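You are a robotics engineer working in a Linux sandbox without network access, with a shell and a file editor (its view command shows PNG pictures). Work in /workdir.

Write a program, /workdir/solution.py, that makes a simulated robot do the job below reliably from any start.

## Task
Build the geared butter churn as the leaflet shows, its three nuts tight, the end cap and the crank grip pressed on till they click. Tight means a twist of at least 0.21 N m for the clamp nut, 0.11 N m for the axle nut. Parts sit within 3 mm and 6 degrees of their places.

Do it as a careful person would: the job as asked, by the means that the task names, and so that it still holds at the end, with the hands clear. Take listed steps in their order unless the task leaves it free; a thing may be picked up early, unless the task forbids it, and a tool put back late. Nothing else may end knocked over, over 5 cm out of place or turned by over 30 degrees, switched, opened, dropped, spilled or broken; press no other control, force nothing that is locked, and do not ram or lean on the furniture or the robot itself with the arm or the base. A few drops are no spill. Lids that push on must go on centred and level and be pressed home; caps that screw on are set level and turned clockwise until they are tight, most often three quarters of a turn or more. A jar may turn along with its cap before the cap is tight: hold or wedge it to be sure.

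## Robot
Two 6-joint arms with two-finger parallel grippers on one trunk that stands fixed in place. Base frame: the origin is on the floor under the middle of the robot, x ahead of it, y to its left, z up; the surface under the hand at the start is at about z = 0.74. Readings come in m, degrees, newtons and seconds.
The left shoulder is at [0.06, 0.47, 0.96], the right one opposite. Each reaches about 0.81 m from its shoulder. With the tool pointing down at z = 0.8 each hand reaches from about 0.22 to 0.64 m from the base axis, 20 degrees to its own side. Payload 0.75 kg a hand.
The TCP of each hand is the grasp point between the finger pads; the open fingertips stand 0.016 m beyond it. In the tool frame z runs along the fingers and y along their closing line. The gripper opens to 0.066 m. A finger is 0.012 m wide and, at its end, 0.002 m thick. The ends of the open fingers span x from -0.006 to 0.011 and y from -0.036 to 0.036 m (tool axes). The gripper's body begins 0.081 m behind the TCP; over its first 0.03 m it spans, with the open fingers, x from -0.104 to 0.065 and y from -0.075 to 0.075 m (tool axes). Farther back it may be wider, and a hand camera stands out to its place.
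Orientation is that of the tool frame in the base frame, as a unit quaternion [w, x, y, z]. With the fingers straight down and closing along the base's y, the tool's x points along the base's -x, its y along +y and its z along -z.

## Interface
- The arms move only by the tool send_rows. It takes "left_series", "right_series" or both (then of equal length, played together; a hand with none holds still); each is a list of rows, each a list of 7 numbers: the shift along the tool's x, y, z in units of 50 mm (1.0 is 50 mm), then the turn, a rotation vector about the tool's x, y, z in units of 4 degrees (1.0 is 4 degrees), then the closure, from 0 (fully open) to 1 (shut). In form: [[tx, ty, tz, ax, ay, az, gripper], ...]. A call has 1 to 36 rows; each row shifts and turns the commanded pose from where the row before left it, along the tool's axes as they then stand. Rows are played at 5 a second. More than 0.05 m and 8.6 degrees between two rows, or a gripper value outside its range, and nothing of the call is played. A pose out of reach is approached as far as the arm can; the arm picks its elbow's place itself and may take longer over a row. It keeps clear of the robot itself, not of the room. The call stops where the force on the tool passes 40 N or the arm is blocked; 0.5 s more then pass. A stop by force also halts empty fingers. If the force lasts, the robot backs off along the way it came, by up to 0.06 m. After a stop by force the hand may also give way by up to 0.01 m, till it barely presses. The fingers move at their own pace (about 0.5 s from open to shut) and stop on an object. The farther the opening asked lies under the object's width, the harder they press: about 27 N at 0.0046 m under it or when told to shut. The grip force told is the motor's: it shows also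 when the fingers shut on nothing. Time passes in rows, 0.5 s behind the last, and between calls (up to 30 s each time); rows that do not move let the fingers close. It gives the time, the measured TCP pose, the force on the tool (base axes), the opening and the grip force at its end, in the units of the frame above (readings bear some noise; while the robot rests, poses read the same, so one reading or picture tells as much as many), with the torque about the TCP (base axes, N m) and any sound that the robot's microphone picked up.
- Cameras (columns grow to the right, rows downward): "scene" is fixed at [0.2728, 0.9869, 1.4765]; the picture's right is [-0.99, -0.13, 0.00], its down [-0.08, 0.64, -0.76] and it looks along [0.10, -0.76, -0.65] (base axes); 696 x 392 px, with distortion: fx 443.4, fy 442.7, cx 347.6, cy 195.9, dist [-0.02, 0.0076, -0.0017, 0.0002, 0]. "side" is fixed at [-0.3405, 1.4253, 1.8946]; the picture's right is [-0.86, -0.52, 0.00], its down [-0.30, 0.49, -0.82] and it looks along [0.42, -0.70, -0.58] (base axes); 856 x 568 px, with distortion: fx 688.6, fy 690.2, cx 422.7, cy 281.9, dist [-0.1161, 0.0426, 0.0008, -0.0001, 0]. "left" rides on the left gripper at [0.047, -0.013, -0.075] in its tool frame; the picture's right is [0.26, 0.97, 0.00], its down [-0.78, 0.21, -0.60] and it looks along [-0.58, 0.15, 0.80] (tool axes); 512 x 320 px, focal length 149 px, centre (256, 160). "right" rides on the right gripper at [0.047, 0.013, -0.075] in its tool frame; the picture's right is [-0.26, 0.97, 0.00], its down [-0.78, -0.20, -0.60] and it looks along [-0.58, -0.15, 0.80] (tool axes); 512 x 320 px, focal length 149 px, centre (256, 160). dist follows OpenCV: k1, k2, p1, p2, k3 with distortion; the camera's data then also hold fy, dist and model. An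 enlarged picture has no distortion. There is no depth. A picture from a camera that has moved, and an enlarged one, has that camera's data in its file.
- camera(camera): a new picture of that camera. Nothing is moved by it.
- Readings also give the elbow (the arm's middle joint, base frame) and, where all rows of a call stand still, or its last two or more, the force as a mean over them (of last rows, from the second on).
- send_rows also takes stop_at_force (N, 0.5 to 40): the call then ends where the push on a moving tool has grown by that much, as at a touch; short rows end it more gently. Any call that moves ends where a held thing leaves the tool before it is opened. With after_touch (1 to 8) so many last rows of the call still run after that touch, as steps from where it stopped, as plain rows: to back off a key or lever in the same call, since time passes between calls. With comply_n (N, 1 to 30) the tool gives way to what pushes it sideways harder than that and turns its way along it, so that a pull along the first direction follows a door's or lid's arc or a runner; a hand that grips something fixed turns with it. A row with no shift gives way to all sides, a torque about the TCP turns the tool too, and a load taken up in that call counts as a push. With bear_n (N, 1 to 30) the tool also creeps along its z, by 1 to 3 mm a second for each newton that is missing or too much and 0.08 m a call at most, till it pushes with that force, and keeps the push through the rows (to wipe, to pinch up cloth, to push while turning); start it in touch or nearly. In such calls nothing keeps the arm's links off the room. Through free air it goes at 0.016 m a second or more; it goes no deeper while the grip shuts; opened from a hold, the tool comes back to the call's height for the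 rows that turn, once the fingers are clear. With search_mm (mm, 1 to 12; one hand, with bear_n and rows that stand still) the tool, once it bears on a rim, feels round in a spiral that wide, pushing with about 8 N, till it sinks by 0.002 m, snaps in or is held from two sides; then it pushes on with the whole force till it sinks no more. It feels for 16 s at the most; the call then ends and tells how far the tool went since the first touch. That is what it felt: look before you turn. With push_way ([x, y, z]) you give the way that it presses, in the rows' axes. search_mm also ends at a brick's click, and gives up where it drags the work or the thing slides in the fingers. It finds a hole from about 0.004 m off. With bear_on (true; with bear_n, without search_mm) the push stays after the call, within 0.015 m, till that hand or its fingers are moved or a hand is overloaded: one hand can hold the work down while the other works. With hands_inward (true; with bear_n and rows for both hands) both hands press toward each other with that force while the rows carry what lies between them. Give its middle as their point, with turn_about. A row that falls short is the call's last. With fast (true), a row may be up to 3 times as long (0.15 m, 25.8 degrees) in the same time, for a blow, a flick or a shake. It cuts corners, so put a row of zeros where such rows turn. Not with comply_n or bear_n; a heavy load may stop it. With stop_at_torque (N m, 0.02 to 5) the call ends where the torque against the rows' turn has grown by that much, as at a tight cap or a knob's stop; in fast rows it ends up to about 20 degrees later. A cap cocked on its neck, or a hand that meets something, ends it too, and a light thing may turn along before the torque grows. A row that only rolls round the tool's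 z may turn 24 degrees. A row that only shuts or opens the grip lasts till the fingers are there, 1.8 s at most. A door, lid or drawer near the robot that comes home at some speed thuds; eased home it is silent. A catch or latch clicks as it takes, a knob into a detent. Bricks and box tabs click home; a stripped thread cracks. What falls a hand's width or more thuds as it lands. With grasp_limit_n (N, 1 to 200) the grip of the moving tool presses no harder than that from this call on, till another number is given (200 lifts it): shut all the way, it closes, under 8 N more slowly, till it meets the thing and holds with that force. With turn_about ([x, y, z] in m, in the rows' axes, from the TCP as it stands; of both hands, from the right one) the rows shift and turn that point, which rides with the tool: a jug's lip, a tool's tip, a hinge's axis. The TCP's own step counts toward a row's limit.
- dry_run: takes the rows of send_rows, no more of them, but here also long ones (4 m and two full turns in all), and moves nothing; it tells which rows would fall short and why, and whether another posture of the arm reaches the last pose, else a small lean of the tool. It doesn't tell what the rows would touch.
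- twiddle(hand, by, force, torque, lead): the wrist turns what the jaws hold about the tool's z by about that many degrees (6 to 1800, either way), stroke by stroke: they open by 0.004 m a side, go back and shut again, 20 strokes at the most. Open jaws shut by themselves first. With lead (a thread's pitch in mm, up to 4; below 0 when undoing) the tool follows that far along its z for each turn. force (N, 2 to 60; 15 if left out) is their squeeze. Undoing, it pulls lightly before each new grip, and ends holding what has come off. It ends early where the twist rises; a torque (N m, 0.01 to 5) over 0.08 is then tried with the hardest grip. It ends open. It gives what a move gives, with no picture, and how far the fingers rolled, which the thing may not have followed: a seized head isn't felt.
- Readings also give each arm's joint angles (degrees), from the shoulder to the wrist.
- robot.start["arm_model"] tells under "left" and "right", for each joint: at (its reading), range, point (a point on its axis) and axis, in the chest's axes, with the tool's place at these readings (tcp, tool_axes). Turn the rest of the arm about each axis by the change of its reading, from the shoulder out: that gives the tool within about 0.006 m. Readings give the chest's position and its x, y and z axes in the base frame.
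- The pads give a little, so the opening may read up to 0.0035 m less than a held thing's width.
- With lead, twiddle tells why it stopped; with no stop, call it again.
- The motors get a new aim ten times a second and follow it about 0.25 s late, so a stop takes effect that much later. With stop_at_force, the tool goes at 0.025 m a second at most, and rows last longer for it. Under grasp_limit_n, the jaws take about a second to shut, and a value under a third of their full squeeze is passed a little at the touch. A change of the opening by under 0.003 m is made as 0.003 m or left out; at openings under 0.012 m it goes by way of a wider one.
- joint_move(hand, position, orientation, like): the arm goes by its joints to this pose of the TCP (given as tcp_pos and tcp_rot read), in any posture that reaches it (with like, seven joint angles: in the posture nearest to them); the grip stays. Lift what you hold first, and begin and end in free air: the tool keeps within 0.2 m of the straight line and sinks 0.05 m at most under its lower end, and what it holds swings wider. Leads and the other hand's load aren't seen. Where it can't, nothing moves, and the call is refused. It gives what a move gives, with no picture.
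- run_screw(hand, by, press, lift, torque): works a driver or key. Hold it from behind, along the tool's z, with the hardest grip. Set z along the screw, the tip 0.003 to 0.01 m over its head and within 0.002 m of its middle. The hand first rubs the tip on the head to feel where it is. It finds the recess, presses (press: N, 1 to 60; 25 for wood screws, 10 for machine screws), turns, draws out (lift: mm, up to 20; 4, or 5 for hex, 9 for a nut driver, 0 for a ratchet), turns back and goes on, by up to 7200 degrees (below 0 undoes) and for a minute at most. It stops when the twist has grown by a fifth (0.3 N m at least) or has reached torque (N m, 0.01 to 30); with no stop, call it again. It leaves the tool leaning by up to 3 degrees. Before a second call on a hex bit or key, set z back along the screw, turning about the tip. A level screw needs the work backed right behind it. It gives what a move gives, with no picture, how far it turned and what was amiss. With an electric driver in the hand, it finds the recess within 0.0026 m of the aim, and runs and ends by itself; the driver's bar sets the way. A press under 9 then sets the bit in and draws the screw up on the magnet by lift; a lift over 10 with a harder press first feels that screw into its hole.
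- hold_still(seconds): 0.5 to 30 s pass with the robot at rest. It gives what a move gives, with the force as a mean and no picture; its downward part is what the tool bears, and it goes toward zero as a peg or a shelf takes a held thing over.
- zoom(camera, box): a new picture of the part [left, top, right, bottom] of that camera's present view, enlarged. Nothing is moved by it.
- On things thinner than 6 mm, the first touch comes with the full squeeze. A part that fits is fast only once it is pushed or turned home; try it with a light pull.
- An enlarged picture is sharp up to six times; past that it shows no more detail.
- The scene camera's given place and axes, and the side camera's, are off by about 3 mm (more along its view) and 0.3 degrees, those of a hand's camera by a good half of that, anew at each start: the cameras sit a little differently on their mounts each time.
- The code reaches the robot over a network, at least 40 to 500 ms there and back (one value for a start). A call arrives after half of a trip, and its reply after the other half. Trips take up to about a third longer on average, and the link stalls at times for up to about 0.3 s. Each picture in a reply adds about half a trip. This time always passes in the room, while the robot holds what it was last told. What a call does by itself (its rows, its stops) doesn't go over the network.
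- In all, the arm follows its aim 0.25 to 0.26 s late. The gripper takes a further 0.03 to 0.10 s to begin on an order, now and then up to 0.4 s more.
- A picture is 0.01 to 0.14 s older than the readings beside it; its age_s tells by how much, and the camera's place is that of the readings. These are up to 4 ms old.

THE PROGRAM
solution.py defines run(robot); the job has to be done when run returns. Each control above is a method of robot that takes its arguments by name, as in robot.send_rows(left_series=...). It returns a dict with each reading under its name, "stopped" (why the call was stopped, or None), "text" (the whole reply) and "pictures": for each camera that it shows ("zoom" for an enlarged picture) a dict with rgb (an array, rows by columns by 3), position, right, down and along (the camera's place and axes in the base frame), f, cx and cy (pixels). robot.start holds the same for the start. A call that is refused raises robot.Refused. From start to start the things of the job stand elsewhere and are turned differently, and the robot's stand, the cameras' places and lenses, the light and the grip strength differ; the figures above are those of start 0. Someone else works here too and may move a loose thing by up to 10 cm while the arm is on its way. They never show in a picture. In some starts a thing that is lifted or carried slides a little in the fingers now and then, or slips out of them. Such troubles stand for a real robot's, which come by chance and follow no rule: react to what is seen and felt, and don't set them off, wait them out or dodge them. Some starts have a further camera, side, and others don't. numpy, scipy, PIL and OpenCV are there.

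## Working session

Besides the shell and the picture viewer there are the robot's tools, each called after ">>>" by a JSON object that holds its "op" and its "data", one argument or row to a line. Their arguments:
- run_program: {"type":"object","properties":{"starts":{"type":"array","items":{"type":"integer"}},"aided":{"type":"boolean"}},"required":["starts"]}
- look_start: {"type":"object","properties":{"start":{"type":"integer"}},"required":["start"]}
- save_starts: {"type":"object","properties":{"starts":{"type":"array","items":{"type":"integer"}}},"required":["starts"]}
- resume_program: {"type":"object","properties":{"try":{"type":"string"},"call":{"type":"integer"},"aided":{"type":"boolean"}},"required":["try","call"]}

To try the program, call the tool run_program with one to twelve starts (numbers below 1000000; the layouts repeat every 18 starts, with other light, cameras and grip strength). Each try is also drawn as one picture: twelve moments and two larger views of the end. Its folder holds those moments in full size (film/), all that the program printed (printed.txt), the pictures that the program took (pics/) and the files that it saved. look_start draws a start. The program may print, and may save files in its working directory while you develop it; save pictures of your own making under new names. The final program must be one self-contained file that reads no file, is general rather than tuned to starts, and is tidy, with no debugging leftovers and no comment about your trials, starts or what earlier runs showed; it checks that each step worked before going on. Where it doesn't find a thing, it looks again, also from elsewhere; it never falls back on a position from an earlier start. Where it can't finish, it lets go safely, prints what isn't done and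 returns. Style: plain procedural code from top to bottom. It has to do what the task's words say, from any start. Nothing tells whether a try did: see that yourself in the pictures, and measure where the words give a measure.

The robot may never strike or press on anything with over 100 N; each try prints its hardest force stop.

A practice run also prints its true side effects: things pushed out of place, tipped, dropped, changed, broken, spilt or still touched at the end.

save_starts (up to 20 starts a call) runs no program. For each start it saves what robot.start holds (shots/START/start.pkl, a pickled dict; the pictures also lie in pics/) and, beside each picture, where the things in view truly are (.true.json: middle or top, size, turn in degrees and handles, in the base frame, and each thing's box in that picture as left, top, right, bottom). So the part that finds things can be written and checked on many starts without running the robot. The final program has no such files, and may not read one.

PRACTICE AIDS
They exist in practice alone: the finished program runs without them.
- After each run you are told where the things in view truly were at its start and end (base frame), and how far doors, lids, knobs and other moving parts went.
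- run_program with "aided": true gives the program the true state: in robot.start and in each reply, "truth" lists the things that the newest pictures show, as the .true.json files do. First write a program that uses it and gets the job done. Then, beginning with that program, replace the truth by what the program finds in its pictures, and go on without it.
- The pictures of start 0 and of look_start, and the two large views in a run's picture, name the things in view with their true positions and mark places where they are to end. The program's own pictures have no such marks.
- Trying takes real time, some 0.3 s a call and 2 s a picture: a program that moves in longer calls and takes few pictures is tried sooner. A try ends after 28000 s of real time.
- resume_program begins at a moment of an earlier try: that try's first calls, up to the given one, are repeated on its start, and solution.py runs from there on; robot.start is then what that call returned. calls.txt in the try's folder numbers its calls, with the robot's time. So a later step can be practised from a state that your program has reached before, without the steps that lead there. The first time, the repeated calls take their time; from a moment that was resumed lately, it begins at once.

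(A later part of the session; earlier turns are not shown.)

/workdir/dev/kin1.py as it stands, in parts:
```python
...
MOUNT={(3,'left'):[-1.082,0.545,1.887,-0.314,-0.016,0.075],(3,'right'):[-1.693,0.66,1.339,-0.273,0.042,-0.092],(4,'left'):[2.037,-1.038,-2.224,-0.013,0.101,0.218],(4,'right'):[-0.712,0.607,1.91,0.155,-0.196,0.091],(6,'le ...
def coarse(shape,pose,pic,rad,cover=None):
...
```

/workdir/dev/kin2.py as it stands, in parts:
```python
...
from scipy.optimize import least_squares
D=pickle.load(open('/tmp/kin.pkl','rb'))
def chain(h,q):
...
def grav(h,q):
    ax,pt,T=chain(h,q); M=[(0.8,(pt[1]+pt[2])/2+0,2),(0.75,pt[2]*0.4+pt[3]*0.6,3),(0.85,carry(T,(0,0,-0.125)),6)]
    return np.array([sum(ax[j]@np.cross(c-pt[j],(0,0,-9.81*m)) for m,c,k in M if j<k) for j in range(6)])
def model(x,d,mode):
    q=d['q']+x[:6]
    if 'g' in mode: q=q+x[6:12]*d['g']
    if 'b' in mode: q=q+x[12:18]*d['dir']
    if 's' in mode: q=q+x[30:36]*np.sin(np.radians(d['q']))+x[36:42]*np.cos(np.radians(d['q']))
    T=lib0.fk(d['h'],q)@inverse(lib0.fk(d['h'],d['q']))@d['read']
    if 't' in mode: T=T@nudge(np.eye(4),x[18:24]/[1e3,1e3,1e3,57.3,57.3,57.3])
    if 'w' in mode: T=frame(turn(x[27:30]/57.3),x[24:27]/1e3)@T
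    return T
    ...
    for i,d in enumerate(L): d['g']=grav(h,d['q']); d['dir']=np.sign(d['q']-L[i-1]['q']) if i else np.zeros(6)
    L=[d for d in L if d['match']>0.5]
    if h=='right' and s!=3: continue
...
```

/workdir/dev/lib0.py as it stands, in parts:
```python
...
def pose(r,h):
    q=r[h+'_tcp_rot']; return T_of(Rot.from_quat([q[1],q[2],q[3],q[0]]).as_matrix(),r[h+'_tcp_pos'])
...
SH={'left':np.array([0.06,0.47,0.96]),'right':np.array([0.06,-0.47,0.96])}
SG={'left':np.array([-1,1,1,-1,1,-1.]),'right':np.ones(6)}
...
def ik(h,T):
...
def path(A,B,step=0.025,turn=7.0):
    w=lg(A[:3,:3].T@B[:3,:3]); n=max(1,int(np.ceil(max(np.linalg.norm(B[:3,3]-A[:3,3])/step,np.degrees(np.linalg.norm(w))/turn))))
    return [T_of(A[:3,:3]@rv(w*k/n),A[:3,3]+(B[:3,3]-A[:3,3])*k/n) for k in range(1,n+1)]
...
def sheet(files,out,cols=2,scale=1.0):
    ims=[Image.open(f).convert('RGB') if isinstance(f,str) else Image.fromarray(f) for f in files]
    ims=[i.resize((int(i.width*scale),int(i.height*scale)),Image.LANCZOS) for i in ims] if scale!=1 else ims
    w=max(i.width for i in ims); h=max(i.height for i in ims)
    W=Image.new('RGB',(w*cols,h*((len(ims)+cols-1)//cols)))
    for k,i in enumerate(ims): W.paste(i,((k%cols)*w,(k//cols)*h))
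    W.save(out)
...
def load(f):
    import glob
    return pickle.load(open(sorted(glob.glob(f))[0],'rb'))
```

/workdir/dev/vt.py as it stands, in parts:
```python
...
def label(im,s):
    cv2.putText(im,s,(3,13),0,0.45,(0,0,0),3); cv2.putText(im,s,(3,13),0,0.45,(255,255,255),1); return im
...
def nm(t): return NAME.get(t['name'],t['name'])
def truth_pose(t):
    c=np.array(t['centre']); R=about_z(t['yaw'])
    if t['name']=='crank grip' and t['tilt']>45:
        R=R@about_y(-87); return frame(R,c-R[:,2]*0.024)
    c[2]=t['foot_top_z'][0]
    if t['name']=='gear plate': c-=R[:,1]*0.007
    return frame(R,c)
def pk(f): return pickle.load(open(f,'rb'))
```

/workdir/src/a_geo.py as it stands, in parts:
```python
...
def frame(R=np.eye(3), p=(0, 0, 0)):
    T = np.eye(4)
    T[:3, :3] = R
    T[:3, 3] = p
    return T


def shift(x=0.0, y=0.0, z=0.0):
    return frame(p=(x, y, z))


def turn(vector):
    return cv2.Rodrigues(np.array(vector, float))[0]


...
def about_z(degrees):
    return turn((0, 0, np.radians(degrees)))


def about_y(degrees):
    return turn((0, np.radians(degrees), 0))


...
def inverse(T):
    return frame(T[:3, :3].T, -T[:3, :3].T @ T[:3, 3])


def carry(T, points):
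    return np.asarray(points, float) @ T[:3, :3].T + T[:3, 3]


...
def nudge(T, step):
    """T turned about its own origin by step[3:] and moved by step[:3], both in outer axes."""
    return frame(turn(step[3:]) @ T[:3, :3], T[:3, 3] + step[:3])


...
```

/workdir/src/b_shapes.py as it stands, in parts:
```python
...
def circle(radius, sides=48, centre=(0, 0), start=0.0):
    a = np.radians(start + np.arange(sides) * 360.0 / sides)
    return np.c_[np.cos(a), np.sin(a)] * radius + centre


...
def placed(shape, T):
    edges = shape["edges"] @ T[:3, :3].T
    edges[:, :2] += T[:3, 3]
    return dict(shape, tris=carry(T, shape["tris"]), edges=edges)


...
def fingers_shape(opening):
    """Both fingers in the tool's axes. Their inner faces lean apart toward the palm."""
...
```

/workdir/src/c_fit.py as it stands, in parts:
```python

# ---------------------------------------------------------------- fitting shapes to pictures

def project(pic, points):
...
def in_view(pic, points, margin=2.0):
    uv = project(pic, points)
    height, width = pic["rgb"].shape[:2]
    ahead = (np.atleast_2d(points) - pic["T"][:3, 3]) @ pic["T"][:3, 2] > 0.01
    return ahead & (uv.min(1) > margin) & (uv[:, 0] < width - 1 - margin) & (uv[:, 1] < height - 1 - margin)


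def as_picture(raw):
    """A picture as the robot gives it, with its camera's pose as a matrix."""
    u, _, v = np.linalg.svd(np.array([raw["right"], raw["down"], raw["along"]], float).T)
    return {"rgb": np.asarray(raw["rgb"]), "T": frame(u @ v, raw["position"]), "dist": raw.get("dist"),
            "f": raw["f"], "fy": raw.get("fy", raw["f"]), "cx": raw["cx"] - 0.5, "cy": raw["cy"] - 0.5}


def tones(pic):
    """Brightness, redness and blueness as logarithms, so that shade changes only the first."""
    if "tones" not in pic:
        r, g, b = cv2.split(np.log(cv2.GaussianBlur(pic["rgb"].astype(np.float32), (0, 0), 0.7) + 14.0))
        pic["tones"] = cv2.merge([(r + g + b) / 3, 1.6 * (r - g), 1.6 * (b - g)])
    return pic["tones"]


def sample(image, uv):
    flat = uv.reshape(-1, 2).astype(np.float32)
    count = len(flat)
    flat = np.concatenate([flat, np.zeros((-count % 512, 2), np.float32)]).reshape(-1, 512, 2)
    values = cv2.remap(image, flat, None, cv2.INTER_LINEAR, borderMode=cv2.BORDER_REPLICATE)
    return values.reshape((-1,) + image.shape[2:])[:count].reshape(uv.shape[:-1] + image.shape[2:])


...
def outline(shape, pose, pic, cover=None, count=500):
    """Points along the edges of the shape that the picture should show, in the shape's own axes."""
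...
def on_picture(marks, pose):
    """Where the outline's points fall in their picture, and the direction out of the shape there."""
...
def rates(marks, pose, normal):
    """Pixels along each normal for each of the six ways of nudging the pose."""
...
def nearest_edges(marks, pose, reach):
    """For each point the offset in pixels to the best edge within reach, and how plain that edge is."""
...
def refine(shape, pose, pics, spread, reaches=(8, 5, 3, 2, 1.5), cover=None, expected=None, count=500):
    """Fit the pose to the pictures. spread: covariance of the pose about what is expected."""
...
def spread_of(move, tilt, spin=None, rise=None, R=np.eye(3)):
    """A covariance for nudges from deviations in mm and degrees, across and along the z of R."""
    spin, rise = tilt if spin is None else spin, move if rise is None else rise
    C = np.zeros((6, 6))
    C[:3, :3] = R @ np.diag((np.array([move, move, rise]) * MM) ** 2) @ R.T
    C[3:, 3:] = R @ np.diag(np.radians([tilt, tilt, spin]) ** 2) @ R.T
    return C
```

View /tmp/a.png

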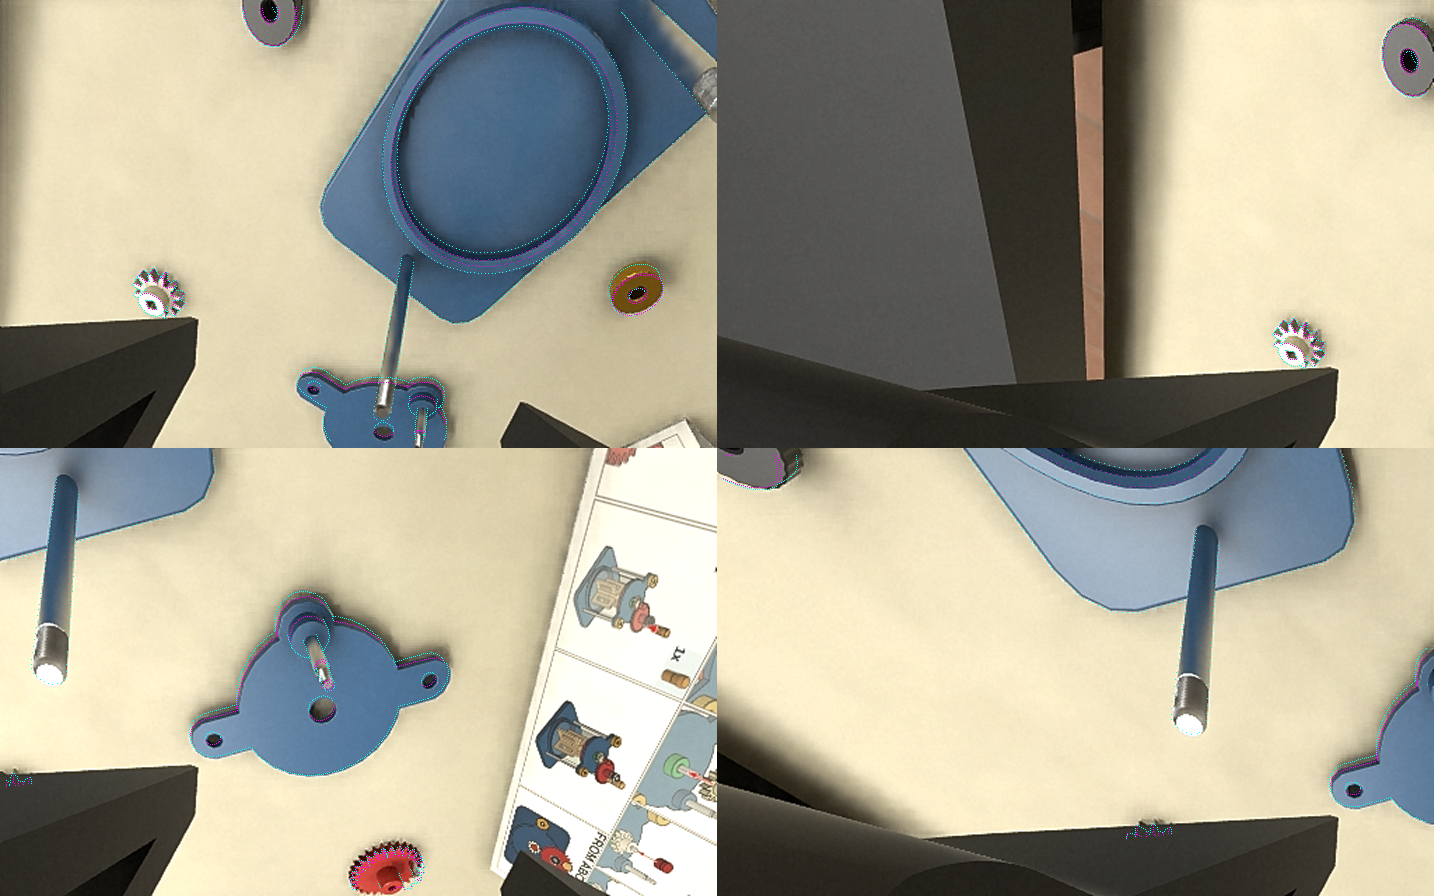

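```bash
cd /workdir; cat > dev/kin3.py <<'EOF'
from kin1 import *
D=pickle.load(open('/tmp/kin.pkl','rb')); U=np.array([1e3,1e3,1e3,57.3,57.3,57.3]); out=[]
for s,h in ((3,'left'),(4,'left'),(6,'left'),(3,'right')):
    L=[d for d in D if d['s']==s and d['h']==h]
    E=nudge(np.eye(4),np.array(MOUNT[s,h])/U); tru=[t for t in pk(f'runs/011_start{s}/k_{h}_05_0.pkl')['read']['truth'] if nm(t) in SHAPES and nm(t) not in ('jar','crank grip')]
    P0=[truth_pose(t) for t in tru]; P=list(P0); n=len(P)
    for i,d in enumerate(L):
        d['pics']=[as_picture(pk(f'runs/011_start{s}/k_{h}_{i:02d}_{k}.pkl')) for k in range(5)]
        for p in d['pics']: p['M']=inverse(E)@inverse(d['read'])@p['T']
    for reach in (7,6,5,4,3,2,2,1.5):
        N=6*(n+len(L))+1; H=np.zeros((N,N)); g=np.zeros(N); H[-1,-1]=1e8
        for j in range(n):
            pr=np.linalg.inv(spread_of(0.4 if j==0 else 2,0.01,0.5 if j==0 else 1,0.02)); sl=slice(6*j,6*j+6); H[sl,sl]+=pr; g[sl]+=pr@gap(P[j],P0[j])
        for i,d in enumerate(L):
            sc=slice(6*(n+i),6*(n+i)+6); H[sc,sc]+=np.linalg.inv(spread_of(10,3)); cover=carry(d['true'],fingers_shape(0.066)['tris']*(1.03,0.95,1)); a=b=0
            for p in d['pics'][0 if reach>4 else 1:]:
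                p['T']=d['true']@p['M']
                for j,t in enumerate(tru):
                    if not in_view(p,P[j][:3,3],-100)[0]: continue
                    m=outline(SHAPES[nm(t)],P[j],p,cover,200)
                    if m is None: continue
                    uv,nr,off,pl=nearest_edges(m,P[j],reach); J=rates(m,P[j],nr); Jc=-np.c_[J[:,:3],J[:,3:]+np.cross(P[j][:3,3]-d['true'][:3,3],J[:,:3])]
                    w=m['weight']*pl/(1+(off/(0.5*reach))**2)**2*min(m['spacing']/12,1)/0.25; A=np.c_[J,Jc]; ix=np.r_[6*j:6*j+6,sc]
                    H[np.ix_(ix,ix)]+=A.T@(A*w[:,None]); g[ix]+=A.T@(w*off); a+=(m['weight']*pl*np.exp(-(off/1.2)**2)).sum(); b+=m['weight'].sum()
            d['match']=a/max(b,1e-9)
        x=np.linalg.solve(H,g)
        for j in range(n): P[j]=nudge(P[j],x[6*j:6*j+6])
        for i,d in enumerate(L): d['true']=nudge(d['true'],x[6*(n+i):6*(n+i)+6])
    print(s,h,[(nm(t),(gap(P0[j],P[j])*U)[[0,1,5]].round(1).tolist()) for j,t in enumerate(tru)]); print(np.array([d['match'] for d in L]).round(2),flush=True)
    for d in L: del d['pics']
    out+=L
pickle.dump(out,open('/tmp/kin2.pkl','wb'))
EOF
time python3 dev/kin3.py; sed -i "s#/tmp/kin.pkl#/tmp/kin2.pkl#; s/d\['match'\]>0.5/d['match']>0.55/" dev/kin2.py; python3 dev/kin2.py | cut -c1-250
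```

```text
3 left [('stand', [0.1, 0.0, -0.2]), ('paddle', [-0.5, 0.5, -0.9]), ('seal ring', [-0.3, 1.0, 0.3]), ('gear plate', [1.6, -3.5, 0.2]), ('bush', [-0.8, 0.1, 0.0]), ('small gear', [-1.2, -0.9, -0.1]), ('large gear', [0.1, -1.9, 0.6]), ('clamp nut', [-0.2, -0.0, -0.0]), ('clamp nut', [-0.4, 0.5, 0.0]), ('axle nut', [-0.6, 0.1, -0.0]), ('end cap', [-0.7, 2.8, -0.0])]
[0.64 0.65 0.59 0.66 0.58 0.68 0.63 0.59 0.61 0.57 0.72 0.7  0.64 0.54 0.69 0.6  0.71 0.64 0.65 0.63 0.58 0.66]
4 left [('stand', [0.2, -0.3, -0.3]), ('paddle', [-0.1, 1.8, -0.2]), ('seal ring', [-0.8, 2.0, 0.3]), ('gear plate', [0.3, -4.5, -0.1]), ('bush', [-0.8, 1.0, 0.0]), ('small gear', [-1.1, 0.3, -0.6]), ('large gear', [-0.8, 0.4, 2.4]), ('clamp nut', [-0.5, 1.4, 0.0]), ('clamp nut', [-1.1, 0.4, 0.1]), ('axle nut', [1.1, 4.4, -0.0]), ('end cap', [-1.0, 1.0, 0.0])]
[0.69 0.68 0.68 0.67 0.62 0.66 0.63 0.7  0.67 0.72 0.68 0.59 0.62 0.61 0.63 0.63 0.64 0.67 0.67 0.68 0.68 0.65]
6 left [('stand', [0.3, -0.3, 0.1]), ('paddle', [-0.9, 3.5, -0.1]), ('seal ring', [-0.5, 3.1, -0.4]), ('gear plate', [0.8, -3.8, -0.1]), ('bush', [0.1, 1.9, 0.0]), ('small gear', [-1.8, 0.2, -0.4]), ('large gear', [-1.3, -1.2, -0.5]), ('clamp nut', [-0.5, 1.3, 0.0]), ('clamp nut', [-1.8, 0.1, 0.0]), ('axle nut', [0.0, 1.3, -0.0]), ('end cap', [-1.2, 0.0, 0.0])]
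[0.68 0.47 0.59 0.37 0.57 0.61 0.6  0.65 0.59 0.68 0.63 0.56 0.59 0.56 0.6  0.56 0.64 0.36 0.61 0.41 0.58 0.23]
3 right [('stand', [0.1, 0.8, -0.5]), ('paddle', [1.1, -1.5, 3.0]), ('seal ring', [-0.1, -2.1, 0.0]), ('gear plate', [1.8, -1.1, -0.0]), ('bush', [-1.7, -1.6, 0.0]), ('small gear', [-2.6, -2.1, -0.3]), ('large gear', [0.3, -5.6, -0.4]), ('clamp nut', [-1.0, -1.6, 0.0]), ('clamp nut', [1.3, -2.1, 0.0]), ('axle nut', [-1.5, -1.3, -0.0]), ('end cap', [-0.9, 0.3, 0.0])]
[0.62 0.6  0.56 0.56 0.59 0.56 0.59 0.59 0.54 0.55 0.58 0.63]
3 left 21      rms [2.87 2.69 1.83 0.27 0.38 0.15] off [ 1.9 -0.6  0.9 -3.2 -2.7 -0.5]
3 left 21 g    rms [2.74 2.71 0.97 0.31 0.42 0.15] off [ 1.9 -1.4  2.8 -3.2 -2.7 -0.5] g [ 0.    0.12 -0.46  0.09  0.38  0.  ]
3 left 21 t    rms [2.75 2.03 2.08 0.31 0.25 0.13] off [ 1.6 -0.6  0.8 -2.9 -2.6 -0.6] t [-0.92 -2.97  1.42 -0.09  0.28  0.32]
3 left 21 gt   rms [2.65 1.98 1.15 0.33 0.27 0.14] off [ 1.6 -1.7  1.  -2.9 -2.4 -0.4] g [-0.    0.14 -0.07  0.56  0.13 -0.  ] t [-0.95 -2.78  3.09 -0.05  0.38  0.52]
3 left 21 gtw  rms [1.13 1.15 0.77 0.29 0.24 0.14] off [ 3.1  0.1 -1.8 -3.  -2.6 -0.8] g [-0.   -0.01  0.33  0.21 -0.16 -0.  ] t [-1.14  1.22  2.03 -0.08  0.24  0.77]
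3 left 21 gtb  rms [2.52 1.97 1.17 0.33 0.29 0.13] off [ 1.6 -1.7  0.8 -2.9 -2.5 -0.2] g [-0.    0.14 -0.    0.35  0.46  0.  ] b [ 0.04 -0.01  0.01 -0.02  0.09  0.01] t [-1.07 -2.62  2.92 -0.05  0.39  0.69]
3 left 21 gts  rms [1.4  1.97 0.95 0.32 0.31 0.14] off [ 2.5 -4.1  4.6 -3.  -2.4 -0. ] g [-0.    0.25 -0.71  0.14 -0.07 -0.  ] t [-2.61 -1.4   2.53 -0.04  0.37  0.7 ]
3 right 11      rms [3.82 2.54 3.53 0.39 0.44 0.13] off [-3.2 -0.2 -0.8  6.3  2.2 -3.2]
3 right 11 g    rms [4.31 2.17 2.19 0.41 0.51 0.13] off [-3.2 -1.4  4.6  6.3  2.3 -3.2] g [ 0.    0.2  -1.48  0.54  2.37  0.  ]
3 right 11 t    rms [1.72 1.52 3.24 0.39 0.39 0.13] off [-2.5  1.  -1.6  6.2  1.6 -1. ] t [ 7.54  3.07 -5.62 -0.14 -0.04 -1.51]
3 right 11 gt   rms [1.74 1.45 2.62 0.36 0.41 0.12] off [-2.6  0.   4.4  6.2  2.2 -1.2] g [ 0.    0.12 -1.72  0.5   2.37  0.  ] t [ 7.09  2.69 -2.68 -0.04 -0.03 -1.32]
3 right 11 gtw  rms [1.15 1.14 1.62 0.29 0.36 0.16] off [ 0.   1.6  0.7  6.   0.6 -1.4] g [ 0.   -0.   -0.66  0.06  1.18  0.  ] t [ 2.84  0.86 -2.44  0.27  0.27 -0.83]
3 right 11 gtb  rms [1.74 1.54 2.53 0.31 0.35 0.11] off [-2.6  0.2  3.5  6.5  1.9 -1.1] g [ 0.    0.1  -1.5   1.39  4.63 -0.  ] b [ 0.01 -0.05 -0.2   0.11  0.15  0.14] t [ 7.47  2.5  -2.46 -0.02  0.14 -1.49]
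3 right 11 gts  rms [1.1  1.34 2.34 0.35 0.4  0.16] off [-2.4 -1.4  6.8  6.2  2.  -1.3] g [ 0.    0.1  -2.15  0.25  0.49  0.  ] t [ 5.51  0.37 -3.19 -0.02 -0.02 -1.18]
4 left 22      rms [1.24 0.68 0.71 0.15 0.4  0.11] off [ 0.5  0.3 -0.7 -1.6  0.7  0.4]
4 left 22 g    rms [1.23 0.67 0.76 0.15 0.39 0.11] off [ 0.5  0.5 -0.4 -1.6  0.7  0.4] g [ 0.   -0.02 -0.09  0.06 -0.05  0.  ]
4 left 22 t    rms [0.89 0.73 0.63 0.1  0.22 0.1 ] off [ 0.4  0.4 -0.5 -1.3  0.3 -0.7] t [-0.27 -0.58 -1.84 -0.04  0.43 -0.92]
4 left 22 gt   rms [0.85 0.7  0.62 0.11 0.22 0.1 ] off [ 0.4  0.5 -0.6 -1.3  0.2 -0.6] g [ 0.   -0.01  0.04 -0.38 -0.46 -0.  ] t [-0.27 -0.6  -2.37 -0.04  0.42 -0.87]
4 left 22 gtw  rms [0.61 0.52 0.53 0.11 0.18 0.1 ] off [ 1.2  0.  -0.5 -1.3 -0.2  0.1] g [-0.   -0.02  0.14  0.05 -0.11  0.  ] t [-0.43 -0.96  0.88 -0.14  0.33 -0.18]
4 left 22 gtb  rms [0.82 0.67 0.63 0.11 0.23 0.08] off [ 0.4  0.6 -0.8 -1.3  0.2 -0.5] g [-0.   -0.01  0.09 -0.49 -0.49 -0.  ] b [-0.    0.04  0.06 -0.02 -0.   -0.06] t [-0.26 -0.61 -2.26 -0.05  0.42 -0.75]
4 left 22 gts  rms [0.66 0.54 0.56 0.11 0.22 0.07] off [-0.3  1.  -1.3 -1.   0.4 -0.4] g [ 0.    0.27 -0.07  0.04  0.56  0.  ] t [-0.33 -0.79 -1.85 -0.05  0.41 -0.54]
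6 left 17      rms [3.1  2.54 2.8  0.22 0.35 0.16] off [-1.3 -1.5  1.9  3.9 -2.   3.4]
6 left 17 g    rms [2.73 2.56 1.87 0.29 0.37 0.15] off [-1.3 -2.5  0.4  3.9 -1.9  3.5] g [-0.    0.12  0.42 -1.87 -0.13  0.  ]
6 left 17 t    rms [2.46 2.14 1.97 0.34 0.25 0.17] off [-1.3 -0.8  0.6  4.  -1.1  3.3] t [ 2.86 -2.67  0.77 -0.35  0.02 -0.23]
6 left 17 gt   rms [2.31 2.04 1.61 0.27 0.25 0.2 ] off [-1.3 -2.2  0.3  4.1 -0.9  3.1] g [0.   0.12 0.12 0.02 0.33 0.  ] t [ 2.17 -2.04  3.92 -0.26  0.18 -0.36]
6 left 17 gtw  rms [0.83 0.96 0.77 0.15 0.23 0.13] off [ 0.2 -0.2  0.8  3.7 -1.5  2.5] g [-0.    0.04 -0.32  0.29  1.19 -0.  ] t [-0.35 -1.89  3.9  -0.19  0.28 -1.08]
6 left 17 gtb  rms [2.09 1.9  1.59 0.3  0.27 0.18] off [-1.4 -2.4  0.9  4.1 -0.9  3.1] g [-0.    0.13 -0.02 -0.5   0.42 -0.  ] b [ 0.1  -0.08 -0.1  -0.06  0.01 -0.03] t [ 1.35 -2.1   3.99 -0.28  0.18 -0.26]
6 left 17 gts  rms [1.02 1.16 1.43 0.23 0.25 0.29] off [-4.  -5.9  4.9  4.4 -0.3  2.8] g [ 0.    0.   -0.53  0.2  -2.12 -0.  ] t [ 0.8  -1.92  4.49 -0.22  0.26 -0.62]
real	0m38.241s
user	0m36.708s
sys	0m0.640s
```

```bash
cd /workdir; sed -i 's/c-=R\[:,1\]\*0.007/c-=R[:,1]*0.0033/' dev/vt.py; python3 dev/kin3.py | grep -v "^\[" | cut -c1-400 | head -2; cat > dev/kin4.py <<'EOF'
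from vt import *
from scipy.optimize import least_squares
exec(open('/workdir/dev/kin2.py').read().split('def model')[0].split('\n',2)[2])
U=np.array([1e3,1e3,1e3,57.3,57.3,57.3])
def fk(h,q,l):
    q=np.asarray(q)*lib0.SG[h]; R=about_z(q[0])@about_y(q[1]); p=lib0.SH[h]+R@[0.05955,0,0.3+l[0]]
    R=R@about_y(q[2]); p=p+R@[0,0,0.3+l[1]]; R=R@about_z(q[3])@about_y(q[4])@about_z(q[5]); return frame(R,p+R@[0,0,0.2])
B={'o':(6,4),'g':(6,0.3),'s':(3,10),'r':(2,1),'t':(3,3),'u':(3,0.5),'l':(2,3),'k':(6,0.01),'b':(6,0.2)}
def model(x,d):
    z=lambda k:x.get(k,np.zeros(B[k][0]))
    q=d['q']+z('o')+z('g')*d['g']+z('k')*d['q']+z('b')*d['dir']; T=fk(d['h'],q,z('l')/1e3)
    T=T@frame(turn(z('u')/57.3),z('t')/1e3); S=shift(*lib0.SH[d['h']])
    return S@frame(turn(np.r_[z('r'),0]/57.3),z('s')/1e3)@inverse(S)@T
print(pk('runs/011_start3/k_left_05_0.pkl')['read']['left_tcp_rot'],pk('runs/011_start3/k_left_05_0.pkl')['read']['left_tcp_pos'],pk('runs/011_start3/k_left_05_0.pkl')['read']['left_joint angles'],pk('runs/011_start3/k_left_05_0.pkl')['along'],pk('runs/011_start3/k_left_05_0.pkl')['position'])
for s,h in ((3,'left'),(4,'left'),(6,'left'),(3,'right')):
    L=[d for d in D if d['s']==s and d['h']==h]
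    for i,d in enumerate(L): d['q']=lib0.ik(h,d['read']); d['g']=grav(h,d['q']); d['dir']=np.sign(d['q']-L[i-1]['q']) if i else np.zeros(6)
    L=[d for d in L if d['match']>0.55]
    for mode in ('os','osu','osug','osugt','osugtr','osugtl','osugtb'):
        ix=np.cumsum([0]+[B[k][0] for k in mode]); un=lambda v:{k:v[a:b] for k,a,b in zip(mode,ix,ix[1:])}; sg=np.concatenate([[B[k][1]]*B[k][0] for k in mode])
        def res(v): return np.concatenate([gap(model(un(v),d),d['true'])*U/[.7,.7,.7,.15,.15,.15] for d in L]+[v/sg])
        v=least_squares(res,np.zeros(ix[-1]),loss='soft_l1').x; R=np.array([gap(model(un(v),d),d['true'])*U for d in L])
        print(s,h,'%-7s'%mode,np.sqrt((R**2).mean(0)).round(2),*[k+str(w.round(2 if k in 'gb' else 1).tolist()).replace(' ','') for k,w in un(v).items()])
EOF
python3 dev/kin4.py
```

```text
3 left [('stand', [0.1, 0.1, -0.2]), ('paddle', [-0.6, 0.7, -0.8]), ('seal ring', [-0.3, 1.1, 0.5]), ('gear plate', [0.9, -5.3, -0.1]), ('bush', [-0.7, 0.2, 0.0]), ('small gear', [-0.9, -0.7, 0.1]), ('large gear', [0.3, -1.7, 0.6]), ('clamp nut', [-0.2, -0.1, -0.1]), ('clamp nut', [-0.2, 0.6, 0.1]), ('axle nut', [-0.6, 0.1, -0.1]), ('end cap', [-0.8, 3.2, -0.0])]
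4 left [('stand', [0.2, -0.2, -0.2]), ('paddle', [-0.3, 2.0, -0.2]), ('seal ring', [-0.9, 2.1, 0.5]), ('gear plate', [-0.0, -6.9, -0.7]), ('bush', [-0.9, 1.0, 0.0]), ('small gear', [-1.0, 0.3, -0.5]), ('large gear', [-0.5, 1.0, 2.1]), ('clamp nut', [-0.5, 1.5, 0.0]), ('clamp nut', [-1.1, 0.4, 0.0]), ('axle nut', [0.8, 3.5, -0.0]), ('end cap', [-1.1, 1.1, 0.0])]
[0.076, 0.681, 0.717, 0.125] [0.3315, 0.4063, 0.9707] [20.1, -21.3, 0.0, 130.6, -11.5, 57.4, -62.0] [ 0.404 -0.508 -0.761] [0.296 0.448 1.042]
3 left os      [1.43 1.23 0.91 0.27 0.38 0.13] o[1.0,0.5,-0.6,-3.1,-2.5,-1.4] s[-9.8,-2.2,0.2]
3 left osu     [1.48 1.25 0.93 0.33 0.24 0.12] o[0.9,0.5,-0.5,-2.8,-2.6,-1.5] s[-9.8,-1.9,0.7] u[-0.1,0.3,0.0]
3 left osug    [1.48 1.25 0.92 0.33 0.24 0.12] o[0.9,0.2,-0.7,-2.8,-2.5,-1.5] s[-9.4,-2.1,-0.0] u[-0.1,0.3,0.0] g[-0.0,0.02,0.06,-0.03,-0.12,0.0]
3 left osugt   [1.2  1.4  0.88 0.33 0.24 0.12] o[1.0,0.5,-0.9,-2.8,-2.7,-1.4] s[-10.1,-0.6,2.6] u[-0.1,0.3,0.0] g[0.0,0.0,0.13,0.03,-0.03,0.0] t[-1.2,0.2,1.6]
3 left osugtr  [1.17 1.34 0.82 0.33 0.24 0.12] o[0.9,0.1,-1.0,-3.0,-2.6,-1.5] s[-10.6,-1.5,2.6] u[-0.2,0.2,0.0] g[-0.0,-0.0,0.15,0.04,-0.03,-0.0] t[-1.0,0.5,1.5] r[0.1,0.5]
3 left osugtl  [1.14 1.42 0.86 0.32 0.24 0.12] o[1.0,0.1,-0.8,-2.8,-2.7,-1.4] s[-11.5,0.4,2.8] u[-0.1,0.3,0.0] g[-0.0,0.04,0.15,0.04,-0.0,-0.0] t[-1.7,0.4,1.5] l[-0.0,2.4]
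3 left osugtb  [1.2  1.4  0.89 0.33 0.24 0.11] o[1.0,0.5,-1.0,-2.8,-2.7,-1.4] s[-10.0,-0.6,2.7] u[-0.1,0.3,0.0] g[0.0,0.0,0.15,0.03,-0.03,0.0] t[-1.1,0.2,1.5] b[-0.0,-0.01,-0.0,0.01,0.03,-0.03]
4 left os      [0.94 0.75 0.71 0.16 0.43 0.1 ] o[0.2,0.4,-0.2,-1.6,0.1,0.2] s[-0.8,-2.1,3.9]
4 left osu     [0.98 0.77 0.67 0.15 0.24 0.1 ] o[0.2,0.4,-0.1,-1.3,-0.1,0.1] s[-0.7,-1.5,4.3] u[-0.1,0.4,-0.0]
4 left osug    [1.   0.76 0.63 0.16 0.23 0.1 ] o[0.2,0.7,-0.9,-1.3,-0.1,0.1] s[-1.0,-1.4,5.0] u[-0.1,0.4,-0.0] g[-0.0,-0.02,0.2,-0.02,0.02,0.0]
4 left osugt   [0.66 0.75 0.61 0.15 0.23 0.1 ] o[0.4,0.5,-0.3,-1.3,-0.3,0.3] s[1.5,0.5,7.1] u[-0.1,0.4,-0.0] g[0.0,-0.01,0.13,0.07,0.06,-0.0] t[-0.5,-1.5,1.5]
4 left osugtr  [0.64 0.74 0.53 0.16 0.19 0.11] o[0.4,0.1,-0.2,-1.3,-0.3,0.3] s[1.2,0.1,7.4] u[-0.2,0.3,-0.0] g[-0.0,-0.02,0.07,0.0,0.03,-0.0] t[-0.4,-1.4,1.2] r[0.3,0.6]
4 left osugtl  [0.7  0.66 0.6  0.15 0.23 0.1 ] o[0.4,0.2,-0.3,-1.3,-0.3,0.3] s[0.4,1.1,6.9] u[-0.1,0.4,-0.0] g[-0.0,0.02,0.14,0.07,0.05,0.0] t[-0.8,-1.4,1.8] l[0.1,1.5]
4 left osugtb  [0.65 0.68 0.62 0.15 0.23 0.08] o[0.4,0.4,-0.3,-1.3,-0.3,0.3] s[1.8,0.5,7.0] u[-0.1,0.4,-0.0] g[0.0,-0.01,0.14,0.0,0.08,-0.0] t[-0.6,-1.5,1.7] b[0.03,0.03,0.02,-0.03,0.01,-0.04]
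6 left os      [1.11 1.35 1.34 0.22 0.34 0.16] o[-1.5,0.3,-0.6,3.9,-1.4,3.4] s[-9.8,4.0,1.5]
6 left osu     [1.11 1.39 1.35 0.2  0.27 0.18] o[-1.5,0.3,-0.6,4.1,-1.4,3.3] s[-9.5,4.2,1.9] u[-0.1,0.1,-0.0]
6 left osug    [1.14 1.31 1.33 0.21 0.29 0.18] o[-1.5,0.5,-0.0,4.0,-1.4,3.3] s[-10.0,4.3,2.5] u[-0.1,0.1,-0.0] g[0.0,-0.02,-0.17,-0.03,0.03,0.0]
6 left osugt   [0.87 1.04 1.21 0.2  0.29 0.17] o[-1.2,0.4,0.8,4.0,-1.6,3.6] s[-6.6,6.9,5.4] u[-0.1,0.1,-0.0] g[-0.0,-0.01,-0.3,0.03,0.11,0.0] t[-0.1,-2.3,1.9]
6 left osugtr  [0.83 1.05 0.89 0.19 0.24 0.12] o[-1.2,0.2,-0.4,3.6,-1.5,3.6] s[-7.5,5.6,5.4] u[-0.3,0.2,-0.0] g[-0.0,0.01,-0.02,0.01,0.24,0.0] t[-0.0,-2.0,2.0] r[-0.4,0.4]
6 left osugtl  [0.88 0.71 1.23 0.2  0.24 0.18] o[-1.3,0.1,0.3,4.1,-1.3,3.5] s[-9.7,8.0,4.5] u[-0.1,0.1,-0.0] g[-0.0,0.01,-0.21,0.03,0.07,0.0] t[-0.8,-2.1,3.3] l[1.1,2.9]
6 left osugtb  [0.88 0.92 1.21 0.2  0.3  0.15] o[-1.1,0.3,1.0,4.0,-1.6,3.6] s[-6.3,7.1,6.0] u[-0.1,0.1,-0.0] g[-0.0,0.0,-0.34,0.04,0.09,0.0] t[-0.3,-2.4,2.6] b[0.04,0.0,0.03,0.01,-0.0,-0.05]
3 right os      [1.63 1.37 2.19 0.34 0.34 0.19] o[-2.2,1.7,-1.3,6.4,0.7,-2.3] s[-4.0,-11.5,12.7]
3 right osu     [1.62 1.31 2.17 0.35 0.34 0.18] o[-2.2,1.6,-1.3,6.2,0.5,-2.3] s[-4.3,-11.4,12.1] u[-0.3,0.1,-0.0]
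3 right osug    [1.44 1.24 2.03 0.27 0.31 0.23] o[-2.2,3.0,-0.6,6.3,-0.1,-2.3] s[-5.6,-12.7,16.0] u[-0.2,0.1,-0.0] g[-0.0,-0.12,-0.17,0.04,0.18,0.0]
3 right osugt   [1.   1.13 2.21 0.28 0.3  0.22] o[-2.1,2.6,-0.3,6.3,0.0,-2.2] s[-2.4,-10.5,12.7] u[-0.2,0.1,-0.0] g[-0.0,-0.11,-0.23,0.02,0.16,0.0] t[2.3,1.7,-2.5]
3 right osugtr  [1.01 1.1  1.63 0.27 0.31 0.19] o[-2.1,2.4,-1.1,5.8,0.1,-2.1] s[-5.5,-9.4,13.9] u[0.2,0.3,-0.0] g[-0.0,-0.06,-0.09,0.01,0.13,-0.0] t[2.8,0.4,-2.1] r[0.5,0.8]
3 right osugtl  [1.06 1.21 2.13 0.31 0.29 0.15] o[-2.0,2.3,-1.0,6.3,1.1,-2.1] s[-3.9,-13.0,4.5] u[-0.2,0.0,-0.0] g[-0.0,-0.1,-0.24,0.05,0.09,0.0] t[0.9,1.5,-0.1] l[5.0,0.5]
3 right osugtb  [1.   1.23 2.09 0.26 0.31 0.23] o[-2.1,2.8,-0.6,6.4,0.0,-2.3] s[-3.3,-11.0,13.6] u[-0.2,0.1,-0.0] g[-0.0,-0.14,-0.16,0.03,0.23,0.0] t[1.8,1.2,-1.3] b[0.03,0.21,0.08,-0.02,0.01,0.11]
```

```bash
cd /workdir; sed -i 's/c-=R\[:,1\]\*0.0033/c-=R[:,1]*0.0105/' dev/vt.py; rm -f /tmp/a.png; cat > dev/layouts.py <<'EOF'
from vt import *
def layout(s):
    T={}
    for f in glob.glob(f'/workdir/shots/{s}/pics/*.true.json'):
        d=json.load(open(f)); L=d if isinstance(d,list) else d.get('things',d)
        for t in L: T[t['name'],tuple(t['centre'])]=t
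    return list(T.values())
if __name__=='__main__':
    ims=[]; COL={BLUE:(60,100,200),STEEL:(90,90,90),GLASS:(150,220,200),WOOD:(200,150,80),ORANGE:(240,110,40),BRASS:(170,130,0),GREEN:(0,180,60),WHITE:(255,255,255),RED:(220,0,0),BLACK:(0,0,0)}
    for s in range(18):
        im=np.full((215,380,3),205,np.uint8); k=280; px=lambda p:np.c_[(0.72-p[:,1])*k,(0.92-p[:,0])*k].astype(np.int32)
        for sh in lib0.SH.values():
            for r in (0.5,0.6): cv2.circle(im,tuple(int(v) for v in px(sh[None])[0]),int(r*k),(160,160,160),1)
        for t in layout(s):
            if nm(t) in SHAPES:
                sh=placed(SHAPES[nm(t)],truth_pose(t))
                if nm(t)=='jar': cv2.circle(im,tuple(int(v) for v in px(np.array([t['centre']]))[0]),int(.05*k),COL[GLASS],-1)
                for tri in sh['tris']: cv2.fillConvexPoly(im,px(tri),COL[sh['colour'][0]])
            else:
                if s<2: print(t)
                c=np.array([(1,1,0),(-1,1,0),(-1,-1,0),(1,-1,0)])*t['size']/2@about_z(t['yaw']).T+t['centre']; cv2.polylines(im,[px(c)],True,(120,0,120))
        ims.append(label(im,str(s))); im[-1]=0; im[:,-1]=0
    sheet(ims,'/tmp/a.png',4)
EOF
python3 dev/layouts.py
```

```text
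{'name': 'leaflet', 'centre': [0.732, -0.122, 0.873], 'size': [0.42, 0.193, 0.265], 'yaw': -86.0, 'tilt': 0, 'foot_top_z': [0.74, 1.005], 'box': [98, 173, 142, 207]}
```

View /tmp/a.png

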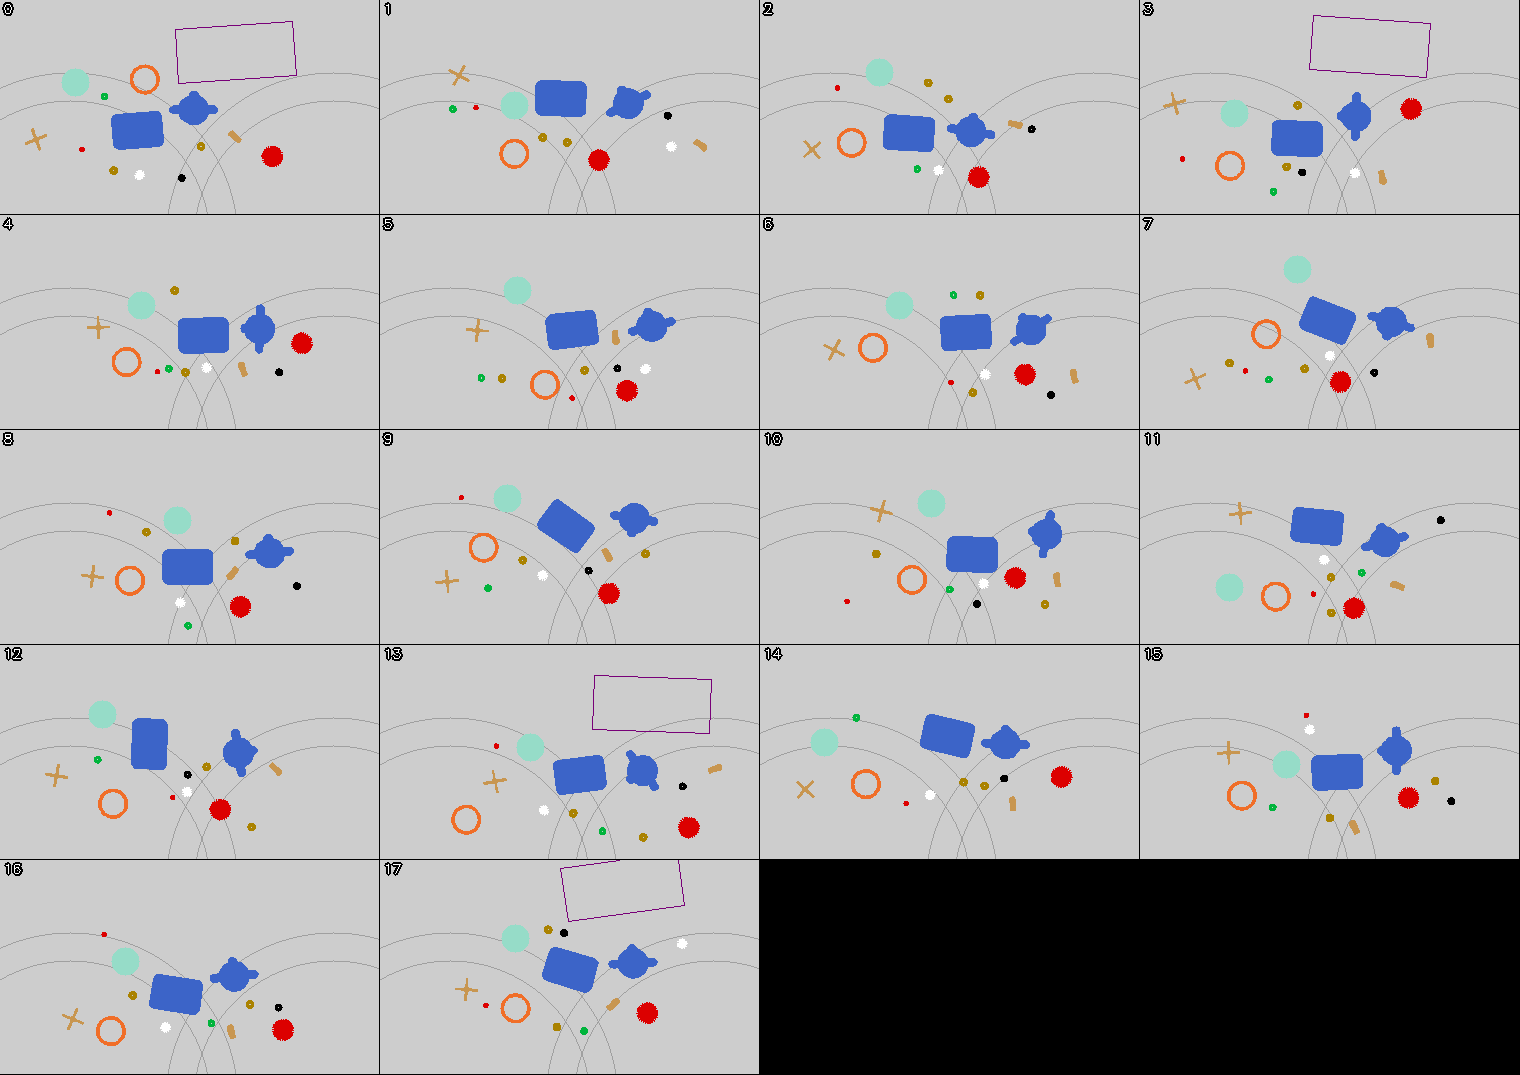

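```bash
cd /workdir; cat > /tmp/t2.py <<'EOF'
import sys; sys.path.insert(0,'/workdir/dev')
from vt import *
exec(open('/workdir/dev/kin2.py').read().split('def model')[0].split('\n',3)[3])
for s in (3,4,6):
  for h in ('left','right'):
    Q=[];C=[]
    for f in sorted(glob.glob(f'runs/011_start{s}/k_{h}_*_0.pkl')):
        p=pk(f); Q.append(lib0.ik(h,lib0.pose(p['read'],h))); C.append(lib0.ik(h,p['cmd'][h]))
    Q=np.array(Q);C=np.array(C); G=np.array([grav(h,q) for q in Q])[1:]; E=(C-Q)[1:]; d=np.diff(C,axis=0); out=[]
    for j in range(6):
        ok=np.abs(d[:,j])>2.5; A=np.c_[np.sign(d[:,j]),G[:,j] if j in (1,2,3,4) else np.zeros(len(d))][ok]
        x=np.linalg.lstsq(A,E[ok,j],rcond=None)[0]; out.append('%.2f %.3f (%.2f)'%(*x,(E[ok,j]-A@x).std()))
    print(s,h,' | '.join(out))
    if (s,h)==(3,'left'): print(np.c_[d,E,G[:,1:5]].round(2)[:14])
EOF
python3 /tmp/t2.py
```

```text
3 left 0.14 0.000 (0.12) | 0.47 -0.072 (0.44) | 0.16 0.025 (0.83) | 0.22 0.712 (0.29) | -0.14 -0.841 (0.45) | 0.23 0.000 (0.19)
[[  25.97    0.83   -7.25   16.76   -2.88   25.94    0.26    0.35   -0.68    0.06   -0.17    0.32    5.97    3.83   -0.16    0.09]
 [  -7.79   26.39  -37.85  -16.76   20.76  -70.25    0.1    -0.02    0.18   -0.34   -0.28   -0.1     8.26    3.82   -0.     -0.  ]
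 [  10.47  -18.67   33.18    7.21  -12.14   77.33    0.27   -1.05    0.43    0.01   -0.05    0.04    6.65    3.64   -0.07   -0.03]
 [ -21.28   28.82  -54.02   -7.21   22.83 -104.13    0.17   -1.53    2.99   -0.67   -1.85   -0.16    8.91    3.75   -0.01   -0.  ]
 [   2.38  -67.93   96.71  -12.    -42.     70.74    0.25   -0.02    0.01   -0.55    0.13    0.31    2.71    3.76    0.1     0.14]
 [  -8.61   37.12  -38.9    12.     15.    -27.84   -0.19    0.38   -0.68   -0.53    0.2    -0.31    6.33    3.64   -0.01   -0.  ]
 [   1.12    8.6   -14.13   12.41    9.24    2.      0.24    0.15   -0.04   -0.     -0.46    0.25    7.18    3.7    -0.13   -0.05]
 [  -0.17    6.75  -19.95  -12.41    9.5   -23.85   -0.03    0.21   -0.69   -0.54    0.03   -0.21    7.85    3.82   -0.01   -0.  ]
 [  42.41   -1.73    8.93    8.66  -30.04  245.02    0.19   -0.54   -0.01    0.48   -0.03    0.16    7.99    4.04   -0.08    0.23]
 [ -19.24  -28.39   36.06   -8.66   15.17 -127.69   -0.1    -0.57    0.23   -0.2     0.17   -0.31    5.04    3.71   -0.     -0.  ]
 [   1.94   -1.92    3.54   17.84  -11.9     1.15    0.23   -0.85    0.18    0.27    0.14    0.41    4.95    3.79   -0.16    0.09]
 [ -26.67   18.28  -26.06  -17.84   18.06  -83.94    0.09    0.31   -0.55   -0.68   -0.2     0.05    6.63    3.79   -0.01   -0.  ]
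 [  25.21   12.82  -15.63   16.83  -18.24   -4.87    0.25    0.26   -1.04   -0.05   -0.02    0.04    7.98    4.03   -0.16    0.2 ]
 [   8.73  -13.64   25.32  -16.83    9.38  113.57    0.21   -0.93    0.11    0.17    0.11    0.38    6.53    3.65    0.     -0.01]]
3 right 0.17 0.000 (0.20) | 0.29 0.011 (0.19) | 0.24 -0.071 (0.25) | 0.25 -0.404 (0.40) | 0.06 1.379 (0.34) | -0.07 0.000 (0.47)
4 left 0.25 0.000 (0.14) | 0.53 -0.068 (0.38) | 0.22 0.039 (0.60) | 0.05 -2.546 (0.29) | -0.16 -2.605 (0.40) | 0.31 0.000 (0.21)
4 right 0.19 0.000 (0.21) | 0.48 -0.012 (0.20) | 0.22 -0.078 (0.20) | -0.01 -0.738 (0.36) | 0.04 0.737 (0.23) | 0.17 0.000 (0.33)
6 left 0.17 0.000 (0.13) | 0.68 -0.048 (0.35) | 0.40 -0.043 (0.42) | 0.07 -2.947 (0.29) | 0.03 0.920 (0.32) | 0.26 0.000 (0.26)
6 right 0.21 0.000 (0.12) | 0.52 -0.025 (0.27) | 0.29 -0.041 (0.31) | -0.04 -4.425 (0.40) | -0.02 -0.099 (0.12) | 0.11 0.000 (0.18)
```

```bash
cd /workdir; cat > /tmp/t2.py <<'EOF'
import sys; sys.path.insert(0,'/workdir/dev')
from vt import *
R={}
for f in sorted(glob.glob('runs/004_*/s*_*.pkl'))+sorted(glob.glob('runs/005_*/*_z.pkl')):
    p=pk(f); pic=as_picture(p); im=tones(pic)
    for t in p['truth']:
        n=nm(t)
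        if n not in SHAPES or t['name'].replace(' ','_') not in f: continue
        T=truth_pose(t)
        if not in_view(pic,T[:3,3],20)[0]: continue
        import shapefit
        T1=shapefit.coarse(SHAPES[n],T,pic,40); r=refine(SHAPES[n],T1,[pic],spread_of(4,1.5),expected=T)
        if r['match']<0.3: continue
        m=r['views'][0]; uv,nr=on_picture(m,r['pose']); k=m['rim']&(m['colour']==SHAPES[n]['colour'][0])
        ins=sample(im,uv[k]-3*nr[k]); med=np.median(im.reshape(-1,3),0)
        R.setdefault(n,[]).append(np.r_[np.median(ins,0)-med,np.percentile(ins[:,0],[10,90])-med[0],med])
for n,v in R.items():
    v=np.array(v); print('%-11s'%n,len(v),np.median(v,0).round(2),'min',v.min(0)[:3].round(2),'max',v.max(0)[:3].round(2))
M=[]
for s in range(18):
    st=pk(f'shots/{s}/start.pkl')
    for c,p in st['pictures'].items():
        pic=as_picture(p); g=np.array([(x,y,0.74) for x in np.arange(.25,.65,.02) for y in np.arange(-.4,.55,.02)]); k=in_view(pic,g)
        M.append(np.median(sample(tones(pic),project(pic,g[k])),0))
M=np.array(M); print(M.min(0),M.mean(0),M.max(0)); print(M[::4].round(2).T)
EOF
python3 /tmp/t2.py
```

```text
axle nut    7 [-1.04 -0.03  0.16 -1.39 -0.9   5.05  0.12 -0.29] min [-1.19 -0.04  0.09] max [-0.8  -0.    0.18]
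jar         6 [-0.06 -0.03 -0.   -0.18  0.06  4.97  0.13 -0.3 ] min [-0.13 -0.05 -0.01] max [ 0.03 -0.02  0.01]
paddle      7 [-0.34  0.26 -0.33 -0.72 -0.04  5.06  0.12 -0.28] min [-0.63  0.24 -0.37] max [-0.11  0.29 -0.27]
stand       7 [-0.48 -0.51  0.56 -1.15 -0.24  5.05  0.12 -0.27] min [-0.63 -0.55  0.45] max [-0.3  -0.28  0.59]
clamp nut   15 [-0.71  0.35 -1.15 -0.84 -0.47  5.05  0.12 -0.29] min [-1.06 -0.   -1.34] max [ 0.27  0.37 -0.04]
end cap     7 [-0.77  1.16 -0.01 -1.07 -0.59  5.06  0.12 -0.3 ] min [-0.79  0.99 -0.02] max [-0.66  1.29  0.01]
gear plate  7 [-0.6  -0.51  0.58 -0.98 -0.56  5.03  0.12 -0.28] min [-0.63 -0.6   0.45] max [-0.31 -0.29  0.62]
large gear  7 [-0.61  1.25  0.04 -1.28 -0.43  5.04  0.12 -0.28] min [-0.94  0.81  0.01] max [-0.33  1.29  0.14]
seal ring   7 [-0.59  1.05 -0.36 -1.16 -0.42  5.08  0.12 -0.28] min [-0.87  1.01 -0.39] max [-0.48  1.07 -0.31]
bush        7 [-0.63 -0.89 -0.53 -1.13 -0.36  5.05  0.12 -0.27] min [-0.81 -1.34 -0.63] max [-0.35 -0.83 -0.38]
small gear  7 [ 0.08 -0.01  0.02 -0.59  0.25  5.08  0.12 -0.28] min [-0.13 -0.02 -0.03] max [0.16 0.   0.04]
crank grip  5 [-0.35  0.27 -0.34 -0.78 -0.12  5.03  0.14 -0.31] min [-0.62  0.25 -0.37] max [-0.27  0.29 -0.34]
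[ 4.778 -0.025 -0.371] [ 5.085  0.094 -0.253] [ 5.407  0.209 -0.117]
[[ 5.08  5.3   5.06  5.16  5.07  5.12  5.13  5.15  4.99  5.13  5.25  5.24  4.84  5.08  5.17  4.85  5.    5.18]
 [ 0.06  0.2   0.12  0.13  0.17  0.08  0.07  0.13  0.12  0.13  0.06  0.    0.18  0.06  0.16  0.    0.21  0.03]
 [-0.27 -0.37 -0.27 -0.28 -0.3  -0.24 -0.26 -0.28 -0.29 -0.26 -0.25 -0.17 -0.25 -0.23 -0.35 -0.19 -0.36 -0.17]]
```

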